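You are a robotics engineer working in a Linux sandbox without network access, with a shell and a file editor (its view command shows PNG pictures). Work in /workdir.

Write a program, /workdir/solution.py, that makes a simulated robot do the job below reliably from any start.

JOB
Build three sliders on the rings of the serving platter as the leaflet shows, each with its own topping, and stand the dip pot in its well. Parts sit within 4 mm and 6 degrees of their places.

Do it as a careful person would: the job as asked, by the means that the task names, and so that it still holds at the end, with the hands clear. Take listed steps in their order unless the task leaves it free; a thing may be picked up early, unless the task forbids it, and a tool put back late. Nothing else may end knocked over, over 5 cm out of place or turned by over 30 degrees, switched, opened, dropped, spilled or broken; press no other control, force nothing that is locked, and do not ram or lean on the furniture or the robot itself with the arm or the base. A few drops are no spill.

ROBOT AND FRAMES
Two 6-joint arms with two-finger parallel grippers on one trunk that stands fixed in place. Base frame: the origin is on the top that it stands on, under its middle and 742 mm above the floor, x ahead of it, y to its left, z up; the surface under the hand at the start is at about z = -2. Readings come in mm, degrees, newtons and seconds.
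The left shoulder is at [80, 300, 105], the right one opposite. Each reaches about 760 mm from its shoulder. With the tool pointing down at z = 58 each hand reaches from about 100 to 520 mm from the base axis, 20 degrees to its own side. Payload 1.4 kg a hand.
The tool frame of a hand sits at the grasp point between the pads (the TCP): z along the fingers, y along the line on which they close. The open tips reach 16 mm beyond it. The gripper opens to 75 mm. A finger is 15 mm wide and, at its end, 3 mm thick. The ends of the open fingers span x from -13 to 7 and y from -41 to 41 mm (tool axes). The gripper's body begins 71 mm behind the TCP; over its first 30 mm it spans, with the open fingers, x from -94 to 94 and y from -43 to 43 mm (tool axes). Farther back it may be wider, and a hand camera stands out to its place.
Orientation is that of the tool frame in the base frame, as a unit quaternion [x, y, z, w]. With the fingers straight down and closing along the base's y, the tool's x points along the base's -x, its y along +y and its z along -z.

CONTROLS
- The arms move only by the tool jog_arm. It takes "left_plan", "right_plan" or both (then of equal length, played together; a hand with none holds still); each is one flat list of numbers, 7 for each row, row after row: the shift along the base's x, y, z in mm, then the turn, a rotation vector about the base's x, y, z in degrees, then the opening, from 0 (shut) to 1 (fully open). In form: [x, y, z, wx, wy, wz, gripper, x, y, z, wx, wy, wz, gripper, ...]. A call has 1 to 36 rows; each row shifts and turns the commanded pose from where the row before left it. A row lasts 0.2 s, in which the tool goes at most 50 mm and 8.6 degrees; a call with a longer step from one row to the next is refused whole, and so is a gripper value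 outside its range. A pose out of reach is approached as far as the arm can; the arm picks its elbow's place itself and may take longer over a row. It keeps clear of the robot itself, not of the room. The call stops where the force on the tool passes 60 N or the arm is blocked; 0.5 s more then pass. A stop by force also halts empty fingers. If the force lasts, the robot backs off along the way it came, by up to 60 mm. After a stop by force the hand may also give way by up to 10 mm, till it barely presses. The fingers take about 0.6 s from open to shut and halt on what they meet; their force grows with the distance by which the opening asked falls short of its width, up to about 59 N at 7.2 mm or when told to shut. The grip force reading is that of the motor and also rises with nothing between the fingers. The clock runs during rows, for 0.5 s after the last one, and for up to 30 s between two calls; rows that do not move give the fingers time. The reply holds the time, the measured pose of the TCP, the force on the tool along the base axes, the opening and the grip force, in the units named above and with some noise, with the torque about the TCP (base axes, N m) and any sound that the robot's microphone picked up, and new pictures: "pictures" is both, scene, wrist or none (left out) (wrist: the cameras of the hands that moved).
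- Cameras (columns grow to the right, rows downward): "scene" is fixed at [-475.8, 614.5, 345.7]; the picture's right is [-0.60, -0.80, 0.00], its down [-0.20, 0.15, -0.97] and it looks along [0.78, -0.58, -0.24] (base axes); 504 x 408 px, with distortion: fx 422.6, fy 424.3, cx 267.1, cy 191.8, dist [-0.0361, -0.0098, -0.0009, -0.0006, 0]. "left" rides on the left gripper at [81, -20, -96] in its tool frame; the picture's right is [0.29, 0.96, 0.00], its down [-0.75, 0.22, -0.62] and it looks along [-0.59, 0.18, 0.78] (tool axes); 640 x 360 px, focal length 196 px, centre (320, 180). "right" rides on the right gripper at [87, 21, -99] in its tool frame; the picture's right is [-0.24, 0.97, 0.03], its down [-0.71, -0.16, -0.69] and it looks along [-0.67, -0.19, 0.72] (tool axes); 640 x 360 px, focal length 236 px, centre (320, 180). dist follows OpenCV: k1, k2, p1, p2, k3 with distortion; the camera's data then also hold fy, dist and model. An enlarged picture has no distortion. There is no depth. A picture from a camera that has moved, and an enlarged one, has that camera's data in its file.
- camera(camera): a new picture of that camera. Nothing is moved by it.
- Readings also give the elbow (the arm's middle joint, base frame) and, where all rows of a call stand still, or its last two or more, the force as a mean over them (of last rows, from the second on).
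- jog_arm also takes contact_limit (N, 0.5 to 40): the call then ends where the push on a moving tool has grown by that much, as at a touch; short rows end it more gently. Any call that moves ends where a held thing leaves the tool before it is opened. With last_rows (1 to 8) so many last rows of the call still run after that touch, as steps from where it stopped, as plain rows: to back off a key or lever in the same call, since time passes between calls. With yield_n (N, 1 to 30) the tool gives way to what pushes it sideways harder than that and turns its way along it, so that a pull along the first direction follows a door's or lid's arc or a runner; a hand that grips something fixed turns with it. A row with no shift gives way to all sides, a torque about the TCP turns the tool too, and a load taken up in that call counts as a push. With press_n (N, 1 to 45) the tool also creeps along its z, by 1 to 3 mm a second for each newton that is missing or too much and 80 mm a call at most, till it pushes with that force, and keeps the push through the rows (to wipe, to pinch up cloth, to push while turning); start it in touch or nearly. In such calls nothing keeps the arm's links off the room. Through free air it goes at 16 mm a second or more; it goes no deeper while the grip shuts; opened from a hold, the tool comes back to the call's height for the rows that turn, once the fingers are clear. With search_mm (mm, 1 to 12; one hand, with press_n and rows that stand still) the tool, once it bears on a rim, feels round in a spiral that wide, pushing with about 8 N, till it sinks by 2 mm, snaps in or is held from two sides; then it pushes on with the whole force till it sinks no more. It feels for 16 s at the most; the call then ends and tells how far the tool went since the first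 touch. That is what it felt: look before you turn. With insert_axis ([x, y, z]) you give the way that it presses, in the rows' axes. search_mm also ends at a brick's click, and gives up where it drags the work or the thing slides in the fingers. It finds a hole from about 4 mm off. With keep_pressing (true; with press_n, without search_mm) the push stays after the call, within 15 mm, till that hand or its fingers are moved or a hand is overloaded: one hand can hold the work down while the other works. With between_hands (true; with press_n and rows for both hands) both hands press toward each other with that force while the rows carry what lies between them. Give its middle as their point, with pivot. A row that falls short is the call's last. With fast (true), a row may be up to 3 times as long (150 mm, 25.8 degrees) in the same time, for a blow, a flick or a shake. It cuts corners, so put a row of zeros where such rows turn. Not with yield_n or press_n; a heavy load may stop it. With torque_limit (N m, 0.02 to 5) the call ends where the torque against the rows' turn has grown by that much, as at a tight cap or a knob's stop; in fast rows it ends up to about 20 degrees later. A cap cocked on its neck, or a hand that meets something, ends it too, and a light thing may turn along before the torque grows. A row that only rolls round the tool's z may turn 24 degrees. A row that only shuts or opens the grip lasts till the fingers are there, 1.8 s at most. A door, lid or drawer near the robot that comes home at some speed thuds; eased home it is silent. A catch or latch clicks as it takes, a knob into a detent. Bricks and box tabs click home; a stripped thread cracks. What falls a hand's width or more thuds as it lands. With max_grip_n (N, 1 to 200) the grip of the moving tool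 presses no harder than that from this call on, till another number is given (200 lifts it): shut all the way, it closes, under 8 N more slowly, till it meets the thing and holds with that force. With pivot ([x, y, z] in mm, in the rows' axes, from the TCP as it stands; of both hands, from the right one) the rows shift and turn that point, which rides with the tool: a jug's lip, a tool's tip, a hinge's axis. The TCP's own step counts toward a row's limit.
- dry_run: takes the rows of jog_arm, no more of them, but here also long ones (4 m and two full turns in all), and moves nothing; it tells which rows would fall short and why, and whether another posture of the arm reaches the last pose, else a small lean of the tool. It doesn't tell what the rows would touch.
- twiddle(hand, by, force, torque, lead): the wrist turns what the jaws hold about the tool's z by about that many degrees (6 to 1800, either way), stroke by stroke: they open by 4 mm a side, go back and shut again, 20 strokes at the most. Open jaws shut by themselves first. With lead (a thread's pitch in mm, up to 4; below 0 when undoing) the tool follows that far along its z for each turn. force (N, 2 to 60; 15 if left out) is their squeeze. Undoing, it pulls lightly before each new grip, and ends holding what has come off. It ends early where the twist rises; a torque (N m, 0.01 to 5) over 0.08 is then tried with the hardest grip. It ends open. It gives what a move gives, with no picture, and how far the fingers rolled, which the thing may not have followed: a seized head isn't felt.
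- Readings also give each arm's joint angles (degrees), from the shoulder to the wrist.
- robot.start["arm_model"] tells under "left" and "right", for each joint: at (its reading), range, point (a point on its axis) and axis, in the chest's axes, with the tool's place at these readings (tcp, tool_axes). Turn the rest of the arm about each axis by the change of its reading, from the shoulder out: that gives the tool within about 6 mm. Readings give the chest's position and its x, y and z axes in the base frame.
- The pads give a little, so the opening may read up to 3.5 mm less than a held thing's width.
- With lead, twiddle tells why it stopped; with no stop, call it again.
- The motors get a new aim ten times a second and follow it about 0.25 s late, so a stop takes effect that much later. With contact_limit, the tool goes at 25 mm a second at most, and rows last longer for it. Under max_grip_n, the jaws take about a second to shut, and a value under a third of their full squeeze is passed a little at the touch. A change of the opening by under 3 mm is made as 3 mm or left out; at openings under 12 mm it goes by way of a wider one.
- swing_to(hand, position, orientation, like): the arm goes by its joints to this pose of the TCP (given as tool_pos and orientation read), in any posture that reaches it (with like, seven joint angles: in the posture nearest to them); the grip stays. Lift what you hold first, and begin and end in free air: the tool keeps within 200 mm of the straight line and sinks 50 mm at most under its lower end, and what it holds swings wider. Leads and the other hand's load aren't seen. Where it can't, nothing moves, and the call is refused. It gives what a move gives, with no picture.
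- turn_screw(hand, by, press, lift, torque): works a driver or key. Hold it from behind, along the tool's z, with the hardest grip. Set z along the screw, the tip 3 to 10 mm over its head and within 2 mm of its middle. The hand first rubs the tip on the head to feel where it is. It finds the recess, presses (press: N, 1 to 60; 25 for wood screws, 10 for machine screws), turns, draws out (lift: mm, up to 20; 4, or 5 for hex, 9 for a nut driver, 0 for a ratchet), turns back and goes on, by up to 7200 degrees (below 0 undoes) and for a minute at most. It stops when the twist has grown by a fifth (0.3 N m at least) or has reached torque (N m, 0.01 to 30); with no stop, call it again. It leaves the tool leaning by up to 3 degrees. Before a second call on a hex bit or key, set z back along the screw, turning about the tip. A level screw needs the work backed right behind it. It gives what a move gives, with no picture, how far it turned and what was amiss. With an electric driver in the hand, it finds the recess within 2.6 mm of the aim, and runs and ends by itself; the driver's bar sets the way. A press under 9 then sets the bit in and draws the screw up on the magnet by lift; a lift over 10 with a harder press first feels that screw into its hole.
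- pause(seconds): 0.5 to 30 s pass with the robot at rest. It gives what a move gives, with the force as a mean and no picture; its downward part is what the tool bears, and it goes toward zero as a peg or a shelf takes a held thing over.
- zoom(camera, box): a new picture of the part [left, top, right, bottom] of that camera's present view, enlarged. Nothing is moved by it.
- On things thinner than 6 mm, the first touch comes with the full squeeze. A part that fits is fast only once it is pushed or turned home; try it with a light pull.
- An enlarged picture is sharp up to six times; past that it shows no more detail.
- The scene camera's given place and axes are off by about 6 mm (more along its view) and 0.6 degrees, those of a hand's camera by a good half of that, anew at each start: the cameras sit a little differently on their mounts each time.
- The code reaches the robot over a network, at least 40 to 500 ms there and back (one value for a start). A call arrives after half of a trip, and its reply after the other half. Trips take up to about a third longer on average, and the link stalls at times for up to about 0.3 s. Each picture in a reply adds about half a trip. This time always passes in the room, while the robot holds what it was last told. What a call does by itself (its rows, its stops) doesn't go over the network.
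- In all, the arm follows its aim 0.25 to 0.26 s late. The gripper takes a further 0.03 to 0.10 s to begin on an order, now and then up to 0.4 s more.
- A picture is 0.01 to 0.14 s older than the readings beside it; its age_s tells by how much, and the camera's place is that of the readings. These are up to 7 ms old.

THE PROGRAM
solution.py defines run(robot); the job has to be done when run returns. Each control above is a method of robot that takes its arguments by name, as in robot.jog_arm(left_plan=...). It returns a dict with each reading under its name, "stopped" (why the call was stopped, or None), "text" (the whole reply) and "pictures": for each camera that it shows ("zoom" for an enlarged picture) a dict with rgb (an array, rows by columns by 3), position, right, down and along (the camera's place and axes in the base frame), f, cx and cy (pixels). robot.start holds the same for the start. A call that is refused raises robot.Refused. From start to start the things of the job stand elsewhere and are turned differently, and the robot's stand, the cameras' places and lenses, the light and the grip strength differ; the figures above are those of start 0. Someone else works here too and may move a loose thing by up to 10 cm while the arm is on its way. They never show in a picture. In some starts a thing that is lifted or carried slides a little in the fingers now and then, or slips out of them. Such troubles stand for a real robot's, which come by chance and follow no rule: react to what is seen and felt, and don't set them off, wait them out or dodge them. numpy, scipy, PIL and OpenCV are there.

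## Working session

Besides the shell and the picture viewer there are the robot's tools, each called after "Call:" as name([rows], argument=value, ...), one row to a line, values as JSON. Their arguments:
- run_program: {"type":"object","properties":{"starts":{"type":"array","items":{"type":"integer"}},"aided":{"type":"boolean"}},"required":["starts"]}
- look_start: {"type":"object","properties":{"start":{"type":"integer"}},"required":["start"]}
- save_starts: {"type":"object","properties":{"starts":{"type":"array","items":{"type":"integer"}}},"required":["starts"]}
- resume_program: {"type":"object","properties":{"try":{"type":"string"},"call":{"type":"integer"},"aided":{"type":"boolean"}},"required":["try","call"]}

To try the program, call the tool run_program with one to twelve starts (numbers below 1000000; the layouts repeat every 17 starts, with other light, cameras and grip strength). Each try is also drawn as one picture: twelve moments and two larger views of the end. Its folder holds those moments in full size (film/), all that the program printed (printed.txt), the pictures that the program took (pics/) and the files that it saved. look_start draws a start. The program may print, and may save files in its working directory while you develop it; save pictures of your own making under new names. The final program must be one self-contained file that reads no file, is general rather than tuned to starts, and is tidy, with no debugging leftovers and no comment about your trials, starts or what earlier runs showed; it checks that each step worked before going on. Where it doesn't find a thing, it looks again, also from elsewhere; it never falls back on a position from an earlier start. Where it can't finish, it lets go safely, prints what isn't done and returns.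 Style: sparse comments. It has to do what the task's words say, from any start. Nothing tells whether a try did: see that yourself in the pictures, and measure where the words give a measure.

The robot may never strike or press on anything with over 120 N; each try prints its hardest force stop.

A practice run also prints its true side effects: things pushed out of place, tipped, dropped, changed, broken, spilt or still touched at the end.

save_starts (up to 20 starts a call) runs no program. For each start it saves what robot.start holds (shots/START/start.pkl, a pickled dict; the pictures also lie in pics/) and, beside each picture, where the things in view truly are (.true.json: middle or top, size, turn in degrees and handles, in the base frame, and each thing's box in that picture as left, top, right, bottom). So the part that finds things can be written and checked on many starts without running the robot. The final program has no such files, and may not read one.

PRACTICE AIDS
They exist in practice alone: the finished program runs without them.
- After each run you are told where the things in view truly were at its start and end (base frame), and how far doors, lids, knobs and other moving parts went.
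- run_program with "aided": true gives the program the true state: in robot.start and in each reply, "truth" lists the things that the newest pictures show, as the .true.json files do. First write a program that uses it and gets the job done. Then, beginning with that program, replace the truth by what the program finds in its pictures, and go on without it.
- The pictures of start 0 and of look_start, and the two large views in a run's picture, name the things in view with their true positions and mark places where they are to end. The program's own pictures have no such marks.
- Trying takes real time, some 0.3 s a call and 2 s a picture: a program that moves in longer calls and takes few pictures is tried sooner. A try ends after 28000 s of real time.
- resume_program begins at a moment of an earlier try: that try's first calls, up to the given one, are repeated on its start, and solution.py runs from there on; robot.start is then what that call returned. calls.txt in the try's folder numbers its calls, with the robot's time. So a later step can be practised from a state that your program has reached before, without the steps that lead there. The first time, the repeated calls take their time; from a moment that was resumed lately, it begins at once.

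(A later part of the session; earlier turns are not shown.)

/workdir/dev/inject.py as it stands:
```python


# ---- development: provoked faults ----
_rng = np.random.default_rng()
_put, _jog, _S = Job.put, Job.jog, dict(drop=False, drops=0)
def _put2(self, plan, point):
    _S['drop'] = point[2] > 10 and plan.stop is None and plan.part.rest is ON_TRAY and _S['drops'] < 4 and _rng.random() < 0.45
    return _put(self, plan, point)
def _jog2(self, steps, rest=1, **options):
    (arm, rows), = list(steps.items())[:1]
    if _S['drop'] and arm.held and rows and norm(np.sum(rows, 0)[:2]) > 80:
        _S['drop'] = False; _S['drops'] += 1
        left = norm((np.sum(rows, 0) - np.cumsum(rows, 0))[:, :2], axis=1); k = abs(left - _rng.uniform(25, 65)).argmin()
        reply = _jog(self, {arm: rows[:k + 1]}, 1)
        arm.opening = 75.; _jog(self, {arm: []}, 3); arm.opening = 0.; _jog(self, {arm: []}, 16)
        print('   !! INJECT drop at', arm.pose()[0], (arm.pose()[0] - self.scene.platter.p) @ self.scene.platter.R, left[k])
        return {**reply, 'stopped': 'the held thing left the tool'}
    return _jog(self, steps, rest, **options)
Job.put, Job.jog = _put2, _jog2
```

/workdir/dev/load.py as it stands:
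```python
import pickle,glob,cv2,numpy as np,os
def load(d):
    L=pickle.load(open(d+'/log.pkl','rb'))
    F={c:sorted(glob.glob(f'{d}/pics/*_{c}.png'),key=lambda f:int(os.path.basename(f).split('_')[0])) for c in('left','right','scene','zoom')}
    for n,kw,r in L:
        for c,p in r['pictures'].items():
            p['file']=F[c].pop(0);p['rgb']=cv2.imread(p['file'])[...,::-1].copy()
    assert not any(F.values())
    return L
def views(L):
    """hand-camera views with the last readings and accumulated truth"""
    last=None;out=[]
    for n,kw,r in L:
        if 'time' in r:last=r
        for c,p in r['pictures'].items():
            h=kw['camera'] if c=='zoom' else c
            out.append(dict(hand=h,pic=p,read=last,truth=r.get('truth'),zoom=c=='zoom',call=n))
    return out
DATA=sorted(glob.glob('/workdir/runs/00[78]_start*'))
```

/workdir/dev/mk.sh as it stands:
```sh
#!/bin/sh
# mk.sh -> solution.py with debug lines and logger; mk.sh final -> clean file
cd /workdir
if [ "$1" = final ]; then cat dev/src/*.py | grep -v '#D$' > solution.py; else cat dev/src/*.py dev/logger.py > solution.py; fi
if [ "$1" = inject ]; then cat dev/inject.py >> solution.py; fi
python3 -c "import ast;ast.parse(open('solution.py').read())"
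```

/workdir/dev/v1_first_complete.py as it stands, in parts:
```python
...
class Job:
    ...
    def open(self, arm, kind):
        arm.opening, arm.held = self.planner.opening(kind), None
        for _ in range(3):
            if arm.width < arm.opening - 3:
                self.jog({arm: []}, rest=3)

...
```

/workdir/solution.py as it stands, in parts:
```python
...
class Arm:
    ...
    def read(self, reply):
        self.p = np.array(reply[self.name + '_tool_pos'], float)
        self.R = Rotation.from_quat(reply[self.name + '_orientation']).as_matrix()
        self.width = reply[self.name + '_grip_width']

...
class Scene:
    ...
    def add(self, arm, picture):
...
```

```bash
cd /workdir; cat dev/src/e_plan.py; cat dev/t49.py
```

```text
TILTS = (0, 10, 20, 28)
STOPS = [np.array([x, 45., 0.]) for x in (-112, 116, -65, -25)]
TIP_HEIGHT = {'dip pot': 17., 'bottom bun': 3.5, 'patty': 3.}


def hand_points(arm, width):
    """Points on the fingers, the gripper's body, the wrist and the camera, in the tool frame."""
    points = []
    for side in (-1, 1):
        sections = finger(width, side)
        rings = np.concatenate([np.linspace(a, b, 7) for a, b in zip(sections[:4], sections[1:])])
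        points.append(np.linspace(rings[:, [0, 3]], rings[:, [1, 2]], 5).reshape(-1, 3))
    points.append(list(product((-125, -90), (-40, 0, 40), (-150,))))
    points.append(arm.eye + np.array(list(product((-15, 0, 15), (-15, 0, 15), (-35, -18, 0)))) @ arm.eye_axes.T)
    return np.vstack(points)


def headroom(arm):
    """The room to keep under the hand: more under a tall part, which may slide down in the fingers."""
    return max(13, 0.7 * HEIGHT[arm.held.part.kind] + 4) if arm.held else 13


class Planner:
    """Chooses how to hold a part, and how high to travel, so that the hand touches nothing else."""

    def __init__(self, scene):
        self.scene = scene

    def opening(self, kind):
        return min(75., 2 * RADIUS[kind] * self.scene.size + 12)

    def obstacles(self, X, ignore=None):
        """For each thing, how far the points are outside its footprint, and the height of its top."""
        scene = self.scene
        for part in scene.parts:
            if part is not ignore:
                yield apart(X, part.p) - RADIUS[part.kind] * scene.size, scene.top(part)
        if scene.platter:
            yield scene.outside(X), scene.platter.p[2]
        for middle, R, half in scene.trays():
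            yield abs((abs((X - middle) @ R) - half)[..., :2].max(-1)) - 3, scene.common[0] + TRAY_RIM

    def clearance(self, X, foot, ignore):
        gaps = [np.maximum(outside, X[:, 2] - top).min() for outside, top in self.obstacles(X, ignore)
                if top > foot[2] + 2]
        # The leaflet leans back from somewhere behind the work.
        leaflet = max(440, foot[0] + 50) + 0.52 * (X[:, 2] - self.scene.common[0]) - X[:, 0]
        return min(gaps + [leaflet.min()])

    def grip_pose(self, kind, foot, axes, yaw, tilt):
        R = attitude(yaw, tilt)
        offset = -R @ [-2 + 0.07 * tilt, 0, 14]
        offset[2] = TIP_HEIGHT.get(kind, 2.5) - (finger(0, 1)[0] @ R[2]).min()
        return foot + axes @ offset, axes @ R

    def approach(self, arm, part, foot, axes, tilt, height, avoid=()):
        """The best way for this arm to hold the part at this place: its cost and its yaw."""
        bearing, opening, options = arm.bearing(foot), self.opening(part.kind), []
        closing = [finger(opening - by, side)[0] for by in (8, 16, 24) for side in (-1, 1)]
        points = np.vstack([hand_points(arm, opening), *closing])
        posts = [np.zeros(3)] + [other.base + other.errors[14:17] for other in self.scene.arms]
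        girth = np.where(points[:, 0] > 40, 54, 76)
        for turn in range(-100, 101, 10) if apart(foot, arm.base) < 620 else ():
            p, R = self.grip_pose(part.kind, foot, axes, bearing + turn, tilt)
            X = p + points @ R.T
            gap, room = self.clearance(X, foot, part), min((apart(X, post) - girth).min() for post in posts)
            if gap > -3 and room > 0:
                cost = (turn / 45) ** 2 + max(0, 8 - gap) ** 2 / 3 + max(0, 25 - room) ** 2 / 100
                cost += sum(20 * (abs(bearing + turn - yaw) < 35) for other, yaw in avoid if other is arm)
                options.append((cost, bearing + turn, p, R))
        for cost, yaw, p, R in sorted(options, key=lambda o: o[0]):
            ends = p, p + max(height - foot[2], 0) * UP
            if all(arm.joints(e, R)[1] > -15 for e in ends) and all(arm.reading_for(e, R)[2] > 2.5 for e in ends):
                return cost, yaw
        return np.inf, None

    def direct(self, part, source, axes, target, avoid=()):
        """The best single carry."""
        height = max([self.scene.top(p) for p in self.scene.parts] + [source[2], target[2]]) + 14
        best = SimpleNamespace(cost=np.inf)
        for tilt, arm in product(TILTS, self.scene.arms):
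            cost = (tilt / 14) ** 2
            if cost < best.cost:
                place_cost = self.approach(arm, part, target, np.eye(3), tilt, height)[0]
                if cost + place_cost < best.cost:
                    pick_cost, yaw = self.approach(arm, part, source, axes, tilt, height, avoid)
                    if cost + place_cost + pick_cost < best.cost:
                        best = SimpleNamespace(cost=cost + place_cost + pick_cost, part=part, arm=arm, tilt=tilt,
                                               yaw=yaw, stop=None)
        return best

    def route(self, part, target, avoid):
        """The next carry: to the target, or to a free place on the platter from which the other arm goes on."""
        scene, axes = self.scene, lean(part.R[:, 2])
        best = self.direct(part, part.p, axes, target, avoid)
        for stop in filter(self.free, STOPS):
            if best.cost > 6:
                first = self.direct(part, part.p, axes, scene.spot(stop), avoid)
                first.cost += 6 + self.direct(part, scene.spot(stop), np.eye(3), target).cost
                if first.cost < best.cost:
                    best, first.stop = first, stop
        return best

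    def aside(self, part, avoid):
        """The best carry to a free place: on the platter, or on a tray where a part has lain."""
        scene, best = self.scene, SimpleNamespace(cost=np.inf)
        vacated = [scene.local(former.p) for anchors, *_ in scene.rims for former in anchors]
        for stop in filter(self.free, STOPS + vacated):
            plan = self.direct(part, part.p, lean(part.R[:, 2]), scene.spot(stop), avoid)
            plan.cost += apart(part.p, scene.spot(stop)) / 100
            if plan.cost < best.cost:
                best, plan.stop = plan, stop
        return best

    def free(self, point):
        return all(apart(self.scene.local(part.p), point) > 64 for part in self.scene.parts)

    def travel_height(self, arm, p, R):
        """The least height of the tool at which it can swing over to this pose."""
        points = hand_points(arm, max(arm.width, arm.opening))[::3]
        if arm.held:
            points = np.vstack([points, arm.held.p + self.scene.size * CLOUD[arm.held.part.kind][::5] @ arm.held.R.T])
        X = np.vstack([at * [1, 1, 0] + points @ axes.T for at, axes in sweep(arm, *arm.pose(), p, R, 40)])
        floor = np.full(len(X), self.scene.common[0] + TRAY_RIM)
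        for outside, top in self.obstacles(X):
            floor = np.where(outside < 12, np.maximum(floor, top), floor)
        return (floor - X[:, 2]).max() + headroom(arm)


def sweep(arm, p0, R0, p1, R1, n):
    """Poses of an eased move that goes round the arm's base."""
    def polar(p, R):
        bearing = arm.bearing(p) * DEG
        turn = np.angle((R[1, 1] - 1j * R[0, 1]) / np.exp(1j * bearing))
        return np.array([bearing, apart(p, arm.base), p[2], bearing + turn])

    a, b = polar(p0, R0), polar(p1, R1)
    tip, poses = rotvec(rot((a[3] - b[3]) * UP) @ R1 @ R0.T), []
    for t in (1 - np.cos(np.linspace(0, np.pi, n + 1))) / 2:
        bearing, reach, z, yaw = a + t * (b - a)
        # Close to the base the camera needs room to pass.
        turning = min(t, 1 - t) * abs(b[3] - b[0] - a[3] + a[0]) / (20 * DEG)
        reach += max(0, 175 - reach) * min(1, turning)
        poses.append((arm.base + rot(bearing * UP) @ [reach, 0, z], rot((yaw - a[3]) * UP) @ rot(t * tip) @ R0))
    return poses


# planner on varied layouts: t49.py seed n
from env import *
import io,contextlib
LAY=[pickle.load(open(f,'rb')) for f in sorted(glob.glob('/workdir/dev/lay*.pkl'))];start=light(LAY[0]['d'])[0][2]
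def make(seed):
    g=np.random.default_rng(seed);A,B=LAY[seed%len(LAY)],LAY[g.integers(len(LAY))]
    J=Job(SimpleNamespace(start=start));S=J.scene;S.common=A['common'].copy()
    for a,e in zip(J.arms,B['errors']):a.errors=e.copy()
    sh=np.array([g.uniform(-12,12),g.uniform(-50,50),0]);p,R=A['platter'];yaw=rotvec(R)[2]*g.choice([1,-1])+np.pi*g.integers(2)
    S.platter=Thing('platter',p+sh,rot(yaw*UP),on_platter());kinds=[k for k,_ in A['parts']]
    if g.random()<.5:g.shuffle(kinds)
    S.parts=[Thing(k,p+sh,np.eye(3),ON_TRAY) for k,(_,p) in zip(kinds,A['parts'])]
    for m,R,h in A['trays']:S.rims.append(({t:t.p for t in S.parts if (t.p[1]>S.platter.p[1])==(m[1]>p[1])},m+sh,R,h))
    return J,A
def sim(J):
    S=J.scene;J.survey=lambda:0;costs=[]
    J.hover=lambda plan:True
    def pick(plan):S.parts.remove(plan.part);costs.append(plan.cost);return True
    def put(plan,pt):
        assert J.planner.approach(plan.arm,plan.part,S.spot(pt),np.eye(3),plan.tilt,S.spot(pt)[2]+14)[1] is not None
        t=Thing(plan.part.kind,S.spot(pt),np.eye(3),on_platter(pt[2]));S.parts.append(t);return t
    J.pick,J.put=pick,put
    with contextlib.redirect_stdout(io.StringIO()):
        try:J.build();return None,costs
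        except Unfinished as e:return str(e),costs
if __name__=='__main__':
  for seed in range(int(sys.argv[1]),int(sys.argv[2])):
    J,A=make(seed);e,c=sim(J);S=J.scene
    if e or max(c)>25:print(seed,A['d'][-3:],S.platter.p[:2].round(),round(rotvec(S.platter.R)[2]/DEG),e,len(c),np.round(sorted(c)[-2:]),flush=True)
```

```bash
cd /workdir; cat dev/src/f_job.py
```

```text
SURVEY = [(25, 290, 140), (15, 160, 145), (-45, 160, 145), (-25, 290, 140)]
SEARCH = [(0, 220, 140), (-50, 280, 140), (-70, 220, 140), (-40, 340, 135), (-15, 340, 135), (40, 220, 140),
          (-20, 160, 145), (20, 340, 135), (-65, 350, 135), (-90, 200, 140)]
PARKED = (35, 180, 145)
SQUEEZE = {'dip pot': 9., 'bottom bun': 1.5, 'tomato': 1.5, 'top bun': 1.5}


class Job:
    def __init__(self, robot):
        self.robot = robot
        self.arms = [Arm(name, robot.start) for name in ('left', 'right')]
        self.scene = Scene(self.arms)
        self.planner = Planner(self.scene)
        self.active, self.served, self.doubted = self.arms[0], {}, {}

    # Moving

    def jog(self, steps, rest=1, **options):
        plans = {arm.name + '_plan': [float(v) for row in rows + [[0] * 6] * rest for v in (*row, arm.opening / 75)]
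                 for arm, rows in steps.items()}
        reply = readings = self.robot.jog_arm(**plans, **options)
        if reply['stopped']:
            # Fingers that have lost their part need this long to show it.
            readings = self.robot.pause(seconds=1.5)
        for arm in self.arms:
            arm.read(readings)
            arm.last_view = None
        if reply['stopped'] or any('reach' in k or 'sound' in k for k in reply): print('   !!', reply['stopped'], [(k, v) for k, v in reply.items() if 'reach' in k or 'sound' in k])  #D
        return reply

    def move(self, goals, stride=42., **options):
        """Moves hands to true poses, by at most stride mm a row."""
        ends = {arm: arm.reading_within_reach(*pose) for arm, pose in goals.items()}
        for n in range(1, 35):
            steps = {}
            for arm, end in ends.items():
                poses = sweep(arm, arm.p, arm.R, *end, n)
                steps[arm] = [np.r_[q - p, rotvec(S @ R.T) / DEG] for (p, R), (q, S) in zip(poses, poses[1:])]
            if all(norm(row[:3]) <= stride and norm(row[3:]) <= 8.4 for rows in steps.values() for row in rows):
                return self.jog(steps, **options)
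        self.move({arm: sweep(arm, *arm.pose(), *pose, 2)[1] for arm, pose in goals.items()}, stride)
        return self.move(goals, stride, **options)

    def settle(self, arm, point, target, across, above):
        """Steps a point of the hand down to just above a target. Single rows are the arm's most exact moves."""
        last, aim = np.zeros(2), arm.p[2]
        for attempt in range(14):
            p, R = arm.pose()
            miss = target - p - R @ point
            gap, off = -miss[2], norm(miss[:2])
            print('      settle', -miss)  #D
            if gap < above and off < across * (1 if gap > 0 else 1.6) + 0.1 * max(attempt - 3, 0):
                return True
            if arm.p[2] > aim + 7 or (arm.held and not self.holding(arm)):
                break
            height = max(gap / 2 - 1, 0.6 * above) + 0.7 * min(off, 2)
            shift = np.r_[miss[:2], min(height - gap, 0)] if gap > 0 else 2.5 * UP
            overshot = gap > 0 and miss[:2] @ last < -0.4 * last @ last
            shift = shift / max(2 if overshot else 1, norm(shift) / 8)
            self.jog({arm: [arm.nudge(shift)]}, rest=0)
            last, aim = miss[:2] * (off > 1), aim + shift[2]
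        return False

    def travel(self, arm, p, R):
        """Up, over and down to a pose. False if the held part is lost on the way."""
        start_p, start_R = arm.pose()
        height = self.planner.travel_height(arm, p, R)
        legs = [(np.r_[p[:2], max(height, p[2])], R)]
        if start_p[2] < height - 3:
            legs.insert(0, (np.r_[start_p[:2], height + 2], start_R))
        if p[2] < height - 3:
            legs.append((p, R))
        for pose in legs:
            for _ in range(3):
                stopped = self.move({arm: pose}, 28. if arm.held else 42.)['stopped']
                print('      travel', pose[0], arm.pose()[0] - pose[0], arm.width)  #D
                if arm.held and not self.holding(arm):
                    return False
                if norm(arm.pose()[0] - pose[0]) < 8:
                    break
                if stopped and 'left the tool' not in stopped:
                    raise Unfinished(f'the {arm.name} arm is blocked')
        return True

    def park(self, arm):
        p, R = arm.station(*PARKED)
        if norm(arm.pose()[0] - p) > 30:
            self.travel(arm, p, R)

    def make_room(self, arm):
        self.park(self.arms[arm is self.arms[0]])
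        self.active = arm

    # Looking

    def close_up(self, arm, point):
        """An enlarged picture round a point of the tool frame."""
        view = View(self.robot.start['pictures'][arm.name])
        view.p, view.R = arm.eye, arm.eye_axes
        half = np.array([16, 9]) * round(view.f / 26)
        middle = np.clip(view.project(point), half, view.cover.shape[::-1] - half).astype(int)
        return self.robot.zoom(camera=arm.name, box=np.r_[middle - half, middle + half].tolist())['pictures']['zoom']

    def look(self, arm):
        """Takes a picture and brings the map up to date with it."""
        scene = self.scene
        view = scene.add(arm, self.robot.camera(camera=arm.name)['pictures'][arm.name])
        view.absent = scene.update(view, scene.landmarks())
        print('   look', len(scene.views), [t.kind[:3] for t in view.seen], 'absent', [t.kind for t in view.absent], view.slack[:3], round(scene.size, 4))  #D
        for part in view.absent:
            if part in scene.parts and (found := scene.discover(view, [part.kind])):
                print('   moved', part.kind, part.p, found.p)  #D
                scene.parts[scene.parts.index(part)] = found
        for old in scene.views[:-1]:
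            old.image = old.cover = None
        return view

    def inspect(self, arm, part):
        """Measures a part in a close view. False if it has moved; one that is not there goes off the map."""
        scene, before, (p, R) = self.scene, part.p, arm.pose()
        if part not in scene.parts:
            return False
        view = scene.add(arm, self.close_up(arm, (part.p + HEIGHT[part.kind] / 2 * UP - p) @ R))
        if part.rest is None and part.kind != 'dip pot':
            scene.find_rest(view, part)
        scene.update(view, [part])
        print('   inspect', len(scene.views), part.kind, part in view.seen, part.p - before, view.slack[:3])  #D
        if part not in view.seen:
            scene.parts.remove(part)
        elif part.kind == 'dip pot' and scene.sighted(view, view.seen[part])[1][2, 2] < np.cos(4.5 * DEG):
            part.rest = None
            scene.adjust()
        return part in view.seen and apart(part.p, before) < 10

    def calibrate_cameras(self):
        views = {arm: [] for arm in self.arms}
        for station in reversed(SURVEY):
            self.move({arm: arm.station(*station) for arm in self.arms}, rest=2)
            for arm in self.arms:
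                view = View(self.close_up(arm, TIPS))
                view.p, view.R = arm.stated_eye, arm.eye_axes
                views[arm].append(view)
        for arm in self.arms:
            shift, score = fingertips(views[arm], arm.width)
            print('   tips', arm.name, shift, round(score, 2))  #D
            if score < 0.25:
                raise Unfinished(f'the {arm.name} camera does not show the fingertips')
            arm.eye = arm.stated_eye + shift

    def survey(self):
        scene = self.scene
        self.calibrate_cameras()
        for arm in self.arms:
            scene.add(arm, self.robot.start['pictures'][arm.name])
            arm.opening = 0.
        for station in SURVEY:
            reply = self.move({arm: arm.station(*station) for arm in self.arms}, rest=2, pictures='wrist')
            for arm in self.arms:
                scene.add(arm, reply['pictures'][arm.name])
        stations = list(SEARCH)
        while True:
            self.move({arm: arm.station(*PARKED) for arm in self.arms})
            missing = scene.take_stock()
            print('stock', missing, scene.common[:3], scene.size)  #D
            if not missing:
                return scene.find_trays()
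            if not stations:
                raise Unfinished('not found: ' + ', '.join(missing))
            for arm in self.arms:
                for station in stations[:3]:
                    reply = self.move({arm: arm.station(*station)}, rest=2, pictures='wrist')
                    scene.add(arm, reply['pictures'][arm.name])
                self.move({arm: arm.station(*PARKED)})
            del stations[:3]

    def viewpoints(self, arms):
        """Takes pictures from above where the first hand is, then from ever farther away."""
        p, R = arms[0].pose()
        stops = [(arm, arm.station(*station)) for arm in arms for station in SURVEY + SEARCH]
        stops.sort(key=lambda stop: apart(stop[1][0], p) + 100 * (stop[0] is not arms[0]))
        for arm, pose in [(arms[0], (np.r_[p[:2], 135], R))] + stops:
            self.make_room(arm)
            self.travel(arm, *pose)
            yield self.look(arm)

    def search_parts(self):
        scene = self.scene
        for view in self.viewpoints(self.arms if self.active is self.arms[0] else self.arms[::-1]):
            while scene.missing() and (found := scene.discover(view, scene.missing())):
                print('   found', found.kind, found.p, found.R[:, 2])  #D
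                scene.parts.append(found)
                self.doubt(self.tops_near(found.p, 85))
            if not scene.missing():
                return
        raise Unfinished('not found again: ' + ', '.join(scene.missing()))

    def search_platter(self, arm):
        scene = self.scene
        for view in self.viewpoints([arm]):
            if scene.platter not in view.seen and not self.served:
                rings = [found.p for found, _ in scene.detect(view, ['ring'], scene.level(ON_TRAY))]
                scene.platter = scene.find_platter(rings, [view]) or scene.platter
                scene.update(view, [scene.platter])
            print('   platter search', scene.platter.p, scene.platter in view.seen)  #D
            if scene.platter in view.seen:
                return
        raise Unfinished('the platter is not found again')

    # Handling

    def holding(self, arm):
        held, kind = arm.held, arm.held.part.kind
        above_tips = (held.p - TIPS) @ held.R[:, 2] + HEIGHT[kind] * held.size
        return above_tips > 0 and -20 < arm.width - 2 * RADIUS[kind] * held.size < 5

    def release(self, arm):
        """Opens the fingers and lifts them clear of the part."""
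        kind = arm.held.part.kind
        arm.opening, arm.held = self.planner.opening(kind), None
        for _ in range(4):
            if arm.width < arm.opening - 3:
                self.jog({arm: []}, rest=3)
        self.rise(arm, HEIGHT[kind] + 16)

    def rise(self, arm, by):
        p, R = arm.pose()
        for _ in range(3):
            if arm.pose()[0][2] < p[2] + by - 6:
                self.move({arm: (p + by * UP, R)}, 12.)

    def see_held(self, arm):
        """Fits the held part in a close view: its seeming shift in the hand, and its axes."""
        held = arm.held
        view = self.scene.add(arm, self.close_up(arm, held.p + HEIGHT[held.part.kind] / 2 * held.R[:, 2]))
        self.scene.update(view, [])  #D
        p, R = view.hand_p + view.hand_R @ (held.p + held.bias), view.hand_R @ held.R
        best, result = 0, (np.zeros(3), held.R)
        for reach, tilt, doubt in (3., 0.2, 0), (12., 0.2, 0.05), (12., 10., 0.18):
            found = fit(view, held.part.kind, p, R, held.size, reach, tilt)
            if confirmed(view, found) and found.match - doubt > best:
                best, result = found.match - doubt, ((found.p - p) @ view.hand_R, view.hand_R.T @ found.R)
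        if not best: print('   held part not seen', arm.width)  #D
        return result

    def follow_held(self, arm, lifted=True):
        """Notes where the part has been pushed or has slid to in the fingers. False if it has left them."""
        held, down = arm.held, -arm.pose()[1][2] * [1, 0, 1]
        if self.holding(arm):
            shift, R = self.see_held(arm)
            # The distance from the camera is too uncertain to count in full.
            ray, aside = held.p - HEIGHT[held.part.kind] / 2 * down - arm.eye, np.cross([0, 1, 0], down)
            sunk = solve(np.column_stack([down, ray, [0, 1, 0]]), shift)[0]
            step = aside * (shift @ (0.78 * aside + 0.31 * down))
            print('   held', held.p, 'raw', shift, 'along', round(sunk if lifted else step @ aside, 1), rotvec(R @ inv(held.R)) / DEG, arm.width)  #D
            if lifted and (sunk > 2 or norm(R[:, 2] - held.R[:, 2]) > 5 * DEG):
                step, held.R = sunk * down, R
                print('   slid')  #D
            held.p, held.bias = held.p + step, held.bias + shift - step
        return self.holding(arm)

    def grip_pose(self, plan, above):
        part = plan.part
        axes = lean(part.R[:, 2]) if part.R[2, 2] < np.cos(5 * DEG) else np.eye(3)
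        p, R = self.planner.grip_pose(part.kind, part.p, axes, plan.yaw, plan.tilt)
        return p + above * axes[:, 2], R

    def hover(self, plan):
        """Brings the open fingers over the part. False if it has moved away."""
        arm, part = plan.arm, plan.part
        over = HEIGHT[part.kind] * self.scene.size - TIP_HEIGHT.get(part.kind, 2.5)
        self.make_room(arm)
        arm.opening = self.planner.opening(part.kind)
        self.travel(arm, *self.grip_pose(plan, max(over + 16, 36)))
        self.look(arm)
        return self.inspect(arm, part)

    def pick(self, plan):
        """Takes up the part that the hand hovers over. False if it is not held afterwards."""
        scene, arm, part = self.scene, plan.arm, plan.part
        over = HEIGHT[part.kind] * scene.size - TIP_HEIGHT.get(part.kind, 2.5)
        self.move({arm: self.grip_pose(plan, over + 6)}, 15.)
        if not self.inspect(arm, part):
            return False
        p, R = self.grip_pose(plan, over + 1)
        self.settle(arm, TIPS, p + R @ TIPS, 2.2, 9.)
        self.move({arm: self.grip_pose(plan, 4.)}, 15.)
        if not self.inspect(arm, part):
            return False
        p, R = self.grip_pose(plan, -1.2)
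        if not self.settle(arm, TIPS, p + R @ TIPS, 1.6, 2.2):
            return False
        arm.opening, across = 0., 2 * RADIUS[part.kind] * scene.size
        for _ in range(2):
            self.jog({arm: []}, rest=4, max_grip_n=SQUEEZE.get(part.kind, 3.))
        print('   width', part.kind, round(arm.width - across, 1))  #D
        scene.parts.remove(part)
        (p, R), squash = arm.pose(), np.diag([1, min(1, (arm.width + 1) / across), 1])
        foot, bias = (part.p - p) @ R * [1, 0, 1], np.array([0.55, 0.45 * arm.side, 0])
        arm.held = SimpleNamespace(part=part, size=scene.size, p=foot - bias, R=squash @ R.T @ part.R, bias=bias,
                                   taken_with=R)
        if self.follow_held(arm, lifted=False):
            # A part that the closing fingers push aside drags what it lies on.
            if norm(arm.held.p + bias - foot) > 1.8:
                self.doubt(self.tops_near(part.p, 25))
            self.rise(arm, 20)
        if not self.follow_held(arm):
            self.release(arm)
        return arm.held is not None

    def put_back(self, arm):
        held, R = arm.held, arm.held.taken_with
        if self.travel(arm, held.part.p - R @ held.p + 20 * UP, R):
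            self.settle(arm, held.p, held.part.p, 2., 2.8)
        self.release(arm)

    def put(self, plan, point):
        """Sets the held part down at a point of the platter's frame. Gives the part if it is seen there."""
        scene, arm, held = self.scene, plan.arm, plan.arm.held
        spot, brim = scene.spot(point), max(-point[2], 0) * scene.size
        yaw = self.planner.approach(arm, plan.part, spot, np.eye(3), plan.tilt, spot[2] + 14)[1]
        if yaw is None:
            return self.put_back(arm)

        def goal(above):
            R = attitude(yaw, plan.tilt)
            R = lean(np.cross(*(R @ held.R).T[:2])).T @ R
            return scene.spot(point) + (brim + above) * UP - R @ held.p, R

        if not self.travel(arm, *goal(headroom(arm) + 5)):
            return self.release(arm)
        platter = scene.platter
        if platter in self.look(arm).absent:
            self.search_platter(arm)
            if scene.platter is not platter:
                return self.put(plan, point)
            self.travel(arm, *goal(headroom(arm) + 5))
        if self.follow_held(arm):
            self.move({arm: goal(8)}, 15.)
            self.look(arm)
        if self.follow_held(arm):
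            if brim:
                self.settle(arm, held.p, scene.spot(point) + brim * UP, 0.7, 3.)
            self.settle(arm, held.p, scene.spot(point), 1., 2.8)
        self.release(arm)
        part = Thing(plan.part.kind, scene.spot(point), np.eye(3), on_platter(point[2]))
        scene.parts.append(part)
        self.look(arm)
        return part if self.inspect(arm, part) else None

    # The job

    def below(self, step):
        return [part for part, served in self.served.items() if served == step - 3 > 0]

    def tops_near(self, p, distance):
        return [part for part in self.served if apart(part.p, p) < distance and not self.scene.covered(part)]

    def doubt(self, parts):
        """These served parts may have been knocked, so their steps are taken up again."""
        for part in parts:
            self.doubted[self.served.pop(part)] = self.scene.forget(part)
            print('   !! doubt', part.kind, part.p)  #D

    def middles(self, step):
        """What a step's part is to be centred on, in the platter's frame: its ring and the layer below."""
        point = STEPS[step][1]
        return [point] + [np.r_[self.scene.local(part.p)[:2], point[2]] for part in self.below(step)]

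    def sits(self, part, step, tolerance):
        spots = [self.scene.spot(point) for point in self.middles(step)]
        level = abs(part.p[2] - spots[0][2]) < 4 and part.R[2, 2] > np.cos(3.5 * DEG)
        return part.kind == KIT[step] and level and all(apart(part.p, spot) < tolerance for spot in spots)

    def choose(self, kind, point, avoid):
        """Plans the next carry. What is in the way is set aside first, and strays are used before fresh parts."""
        scene, spot = self.scene, self.scene.spot(point)
        loose = sorted((part for part in scene.parts if part not in self.served), key=lambda part: norm(part.p - spot))
        near = [part for part in loose if apart(part.p, spot) < 62 * scene.size]
        suited = [part for part in near if part.kind == kind][:1] or [part for part in loose if part.kind == kind]
        if others := [part for part in near if part not in suited]:
            plan = self.planner.aside(max(others, key=scene.top), avoid)
        else:
            plans = {part: self.planner.route(part, spot, avoid) for part in suited}
            plan = plans[min(plans, key=lambda part: plans[part].cost - 50 * (part.rest is not ON_TRAY))]
        if plan.cost == np.inf:
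            raise Unfinished(f'there is no way to carry the {kind} to its place')
        print('PLAN', kind, point, plan.arm.name, plan.part.p, 'tilt', plan.tilt, 'turn', round(plan.yaw - plan.arm.bearing(plan.part.p)), 'cost', round(plan.cost, 1), plan.stop)  #D
        return plan

    def serve(self, step):
        """Brings a part to its place on the platter, again and again until it is seen there."""
        scene, kind, point = self.scene, KIT[step], np.mean(self.middles(step), 0)
        undone, avoid, tolerance = self.undone(), [], 3.4 if kind == 'dip pot' else 2.6
        for _ in range(12):
            if scene.missing():
                self.search_parts()
            if self.undone() != undone:
                return
            plan = self.choose(kind, point, avoid)
            if not self.hover(plan):
                continue
            part = plan.part
            # A layer that has been shifted may have taken the one below along.
            if plan.stop is None and apart(self.doubted.pop(step, part).p, part.p) > 1.8 and self.below(step):
                return self.doubt(self.below(step))
            if not self.sits(part, step, tolerance - 0.25):
                if not self.pick(plan):
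                    avoid += [(plan.arm, plan.yaw)] * (part in scene.parts)
                    continue
                part = self.put(plan, point if plan.stop is None else plan.stop)
            print('   placed', kind, part and ((part.p - scene.spot(STEPS[step][1])) @ scene.platter.R, scene.sighted(scene.views[-1], scene.views[-1].seen[part])[1][:2, 2] / DEG))  #D
            if part and self.sits(part, step, tolerance) and self.undone() == undone:
                self.served[part] = step
                return
            if part and plan.stop is None:
                tolerance = min(tolerance + 0.25, 3.4)
        raise Unfinished(f'the {kind} does not come to lie in its place')

    def undone(self):
        return [step for step in range(len(STEPS)) if step not in self.served.values()]

    def build(self):
        scene = self.scene

        def urgency(step):
            """Layer by layer, and in a layer the farthest ring first, so that little is carried over fresh stacks."""
            layer = (step + 2) // 3
            kinds = KIT[3 * layer - 2:3 * layer + 1]
            sources = [part.p for part in scene.parts if part.kind in kinds and part not in self.served]
            return layer, step not in self.doubted, -sum(apart(scene.spot(STEPS[step][1]), p) for p in sources)

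        self.survey()
        for _ in range(3 * len(STEPS)):
            if not self.undone():
                return
            self.serve(min(self.undone(), key=urgency))
        raise Unfinished('the parts do not stay in their places')

    def withdraw(self):
        for arm in self.arms:
            if arm.held:
                self.put_back(arm)
            self.park(arm)


def run(robot):
    job = Job(robot)
    try:
        job.build()
        print('The platter is complete.')
    except (Unfinished, robot.Refused) as reason:
        print(f'Stopped: {reason}. Not in place:', ', '.join(KIT[step] for step in job.undone()))
    try:
        job.withdraw()
    except (Unfinished, robot.Refused) as reason:
        print(f'The hands are not clear: {reason}.')
```

```bash
cd /workdir; cat dev/env.py | head -40; export OMP_NUM_THREADS=1 OPENBLAS_NUM_THREADS=1; sed -i 's/    J.hover=lambda plan:True/    J.hover=lambda plan:True;import collections;S.views=[SimpleNamespace(seen=collections.defaultdict(int))];S.sighted=lambda *a:(0,np.eye(3))/' dev/t49.py; (timeout 500 python3 dev/t49.py 0 30 > /tmp/a1.txt 2>&1 &  timeout 500 python3 dev/t49.py 30 60 > /tmp/a2.txt 2>&1; wait); cat /tmp/a1.txt /tmp/a2.txt
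```

```text
import sys,glob,time;sys.path.insert(0,'/workdir/dev')
from load import *; from mont import mont
for f in sorted(glob.glob('/workdir/dev/src/*.py')):exec(compile(open(f).read(),f,'exec'))
np.set_printoptions(precision=2,suppress=True,linewidth=200)
def dots(im,U,col,k=1,r=12):
    for u in U: cv2.circle(im,tuple(map(int,np.clip(((u+.5)*k-.5)*16,-1e6,1e6))),r,col,-1,cv2.LINE_AA,4)
def show(v,k=1,g=.7): return cv2.resize(np.uint8(255*(v.image[...,::-1]/255)**g),None,fx=k,fy=k,interpolation=cv2.INTER_CUBIC)
def drawfit(im,f,k=1):dots(im,f.points[f.on_edge],(0,255,0),k);dots(im,f.points[~f.on_edge],(0,0,255),k)
def label(im,u,t):cv2.putText(im,t,(int(u[0])-20,int(u[1])),0,.4,(255,255,0),1,cv2.LINE_AA)
def snaps(d,f=None):
    L=pickle.load(open(d+'/log.pkl','rb'));SN=pickle.load(open(f or d+'/snap.pkl','rb'))
    F={c:sorted(glob.glob(f'{d}/pics/*_{c}.png'),key=lambda f:int(os.path.basename(f).split('_')[0])) for c in('left','right','scene','zoom')}
    for n,kw,r in L:
        for c,p in r['pictures'].items():p['file']=F[c].pop(0) if F[c] else None
    for sn in SN:
        (c,p),=L[sn['call']][2]['pictures'].items();sn['pic']=p;sn['zoom']=c=='zoom';sn['file']=p['file'];sn['truth']=L[sn['call']][2].get('truth')
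    return {sn['n']:sn for sn in SN}
def restore(sn):
    v=View({**sn['pic'],'rgb':cv2.imread(sn['file'])[...,::-1]});S=Scene([]);S.common=sn['common']
    for k in('p','R','hand_p','hand_R','width'):setattr(v,k,sn[k])
    h=sn['held'];v.arm=SimpleNamespace(held=h and SimpleNamespace(part=Thing(h[0],None,None,None),p=h[1],R=h[2],size=h[3]))
    S.parts=[Thing(*t[:4]) for t in sn['parts']];S.platter=Thing('platter',*sn['platter'],on_platter());S.mask(v);return S,v
def overlay(sn,k=1):
    S,v=restore(sn);im=show(v,k);h=v.arm.held
    for kind,p,R,s,rank in [(t.kind,t.p,t.R,S.size,v.rank.get(t,0)) for t in S.parts+[S.platter] if t is S.platter or not S.covered(t)]+([(h.part.kind,v.hand_p+v.hand_R@h.p,v.hand_R@h.R,h.size,200)] if h else []):
        f=fit(v,kind,p,R,s,8.,1.5,rank)
        if f and norm(p-v.p)<400:
            drawfit(im,f,k);label(im,f.points.mean(0)*k,f'{kind[:3]} m{f.match:.2f} s{f.shown:.2f} L{likeness(v,f,rank):.2f}')
    label(im,(25,12),str(sn['n']));return im
def light(d):
    L=pickle.load(open(d+'/log.pkl','rb'))
    for p in L[0][2]['pictures'].values():p['rgb']=np.zeros((2,2,3))
    return L
40 223 [ 307. -148.] 154 None 14 [ 5. 47.]
```

```bash
cd /workdir; sh dev/mk.sh final; wc solution.py; awk 'length>120{print FILENAME": "FNR": "length}' solution.py; python3 - <<'E'
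import ast,re,collections
src=open('/workdir/solution.py').read()
t=ast.parse(src)
names=collections.Counter(re.findall(r'[A-Za-z_][A-Za-z_0-9]*',src))
defs=set()
for n in ast.walk(t):
    if isinstance(n,(ast.FunctionDef,ast.ClassDef)):defs.add(n.name)
    if isinstance(n,ast.Name) and isinstance(n.ctx,ast.Store):defs.add(n.id)
    if isinstance(n,ast.Attribute) and isinstance(n.ctx,ast.Store):defs.add(n.attr)
    if isinstance(n,ast.alias):defs.add(n.asname or n.name)
    if isinstance(n,ast.arg):defs.add(n.arg)
print('once:',[d for d in defs if names[d]<2])
# unused locals
for f in ast.walk(t):
    if isinstance(f,ast.FunctionDef):
        st={n.id for n in ast.walk(f) if isinstance(n,ast.Name) and isinstance(n.ctx,ast.Store)}|{a.arg for a in f.args.args}
        ld={n.id for n in ast.walk(f) if isinstance(n,ast.Name) and isinstance(n.ctx,ast.Load)}
        if st-ld-{'_','self'}:print(f.name,st-ld-{'_','self'})
st={n.attr for n in ast.walk(t) if isinstance(n,ast.Attribute) and isinstance(n.ctx,ast.Store)}|{k.arg for n in ast.walk(t) if isinstance(n,ast.Call) and getattr(n.func,'id','')=='SimpleNamespace' for k in n.keywords}
ld={n.attr for n in ast.walk(t) if isinstance(n,ast.Attribute) and isinstance(n.ctx,ast.Load)}
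print('attrs unused',st-ld)
E
grep -n "print(\|truth\|open(" solution.py; cat dev/logger.py
```

```text
 1423  9267 72169 solution.py
once: ['run']
attrs unused set()
370:    """Kinematics of one arm, its latest readings, and the errors that separate them from the truth."""
1417:        print('The platter is complete.')
1419:        print(f'Stopped: {reason}. Not in place:', ', '.join(KIT[step] for step in job.undone()))
1423:        print(f'The hands are not clear: {reason}.')


# ---- development logger ----
import pickle as _pk, traceback as _tb
_LOG = []
np.set_printoptions(precision=1, suppress=True, linewidth=200)
_run = run
class _Spy:
    def __init__(s, r):
        s._r = r; s.start = r.start; s.Refused = r.Refused; s._keep('start', {}, r.start)
    def _keep(s, n, kw, r):
        d = dict(r); d['pictures'] = {c: {a: b for a, b in p.items() if a != 'rgb'} for c, p in r.get('pictures', {}).items()}
        _LOG.append((n, kw, d))
    def __getattr__(s, n):
        f = getattr(s._r, n)
        def g(**kw):
            try: r = f(**kw)
            except s.Refused as e:
                _LOG.append((n, kw, {'refused': str(e), 'pictures': {}})); raise
            s._keep(n, kw, r); return r
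        return g
_SNAP = []
_update = Scene.update
def _upd(self, view, things):
    pre = (view.p, view.R, [(t.kind, t.p, t.R) for t in self.parts])
    r = _update(self, view, things); h = view.arm.held
    _SNAP.append(dict(n=len(self.views), call=len(_LOG) - 1, arm=view.arm.name, p=view.p, R=view.R, hand_p=view.hand_p, hand_R=view.hand_R, width=view.width, common=self.common.copy(), pre=pre,
        parts=[(t.kind, t.p, t.R, t.rest, t in view.seen) for t in self.parts], platter=(self.platter.p, self.platter.R), held=h and (h.part.kind, h.p, h.R, h.size)))
    return r
Scene.update = _upd
def run(robot):
    import contextlib
    with open('out.txt', 'w') as f, contextlib.redirect_stdout(f):
        try: _run(_Spy(robot))
        except Exception: print(_tb.format_exc())
    _pk.dump(_SNAP, open('snap.pkl', 'wb'))
    _pk.dump(_LOG, open('log.pkl', 'wb'))
    print([l for l in open('out.txt').read().split('\n') if l[:1] not in (' ', '')][-1][:120])
```

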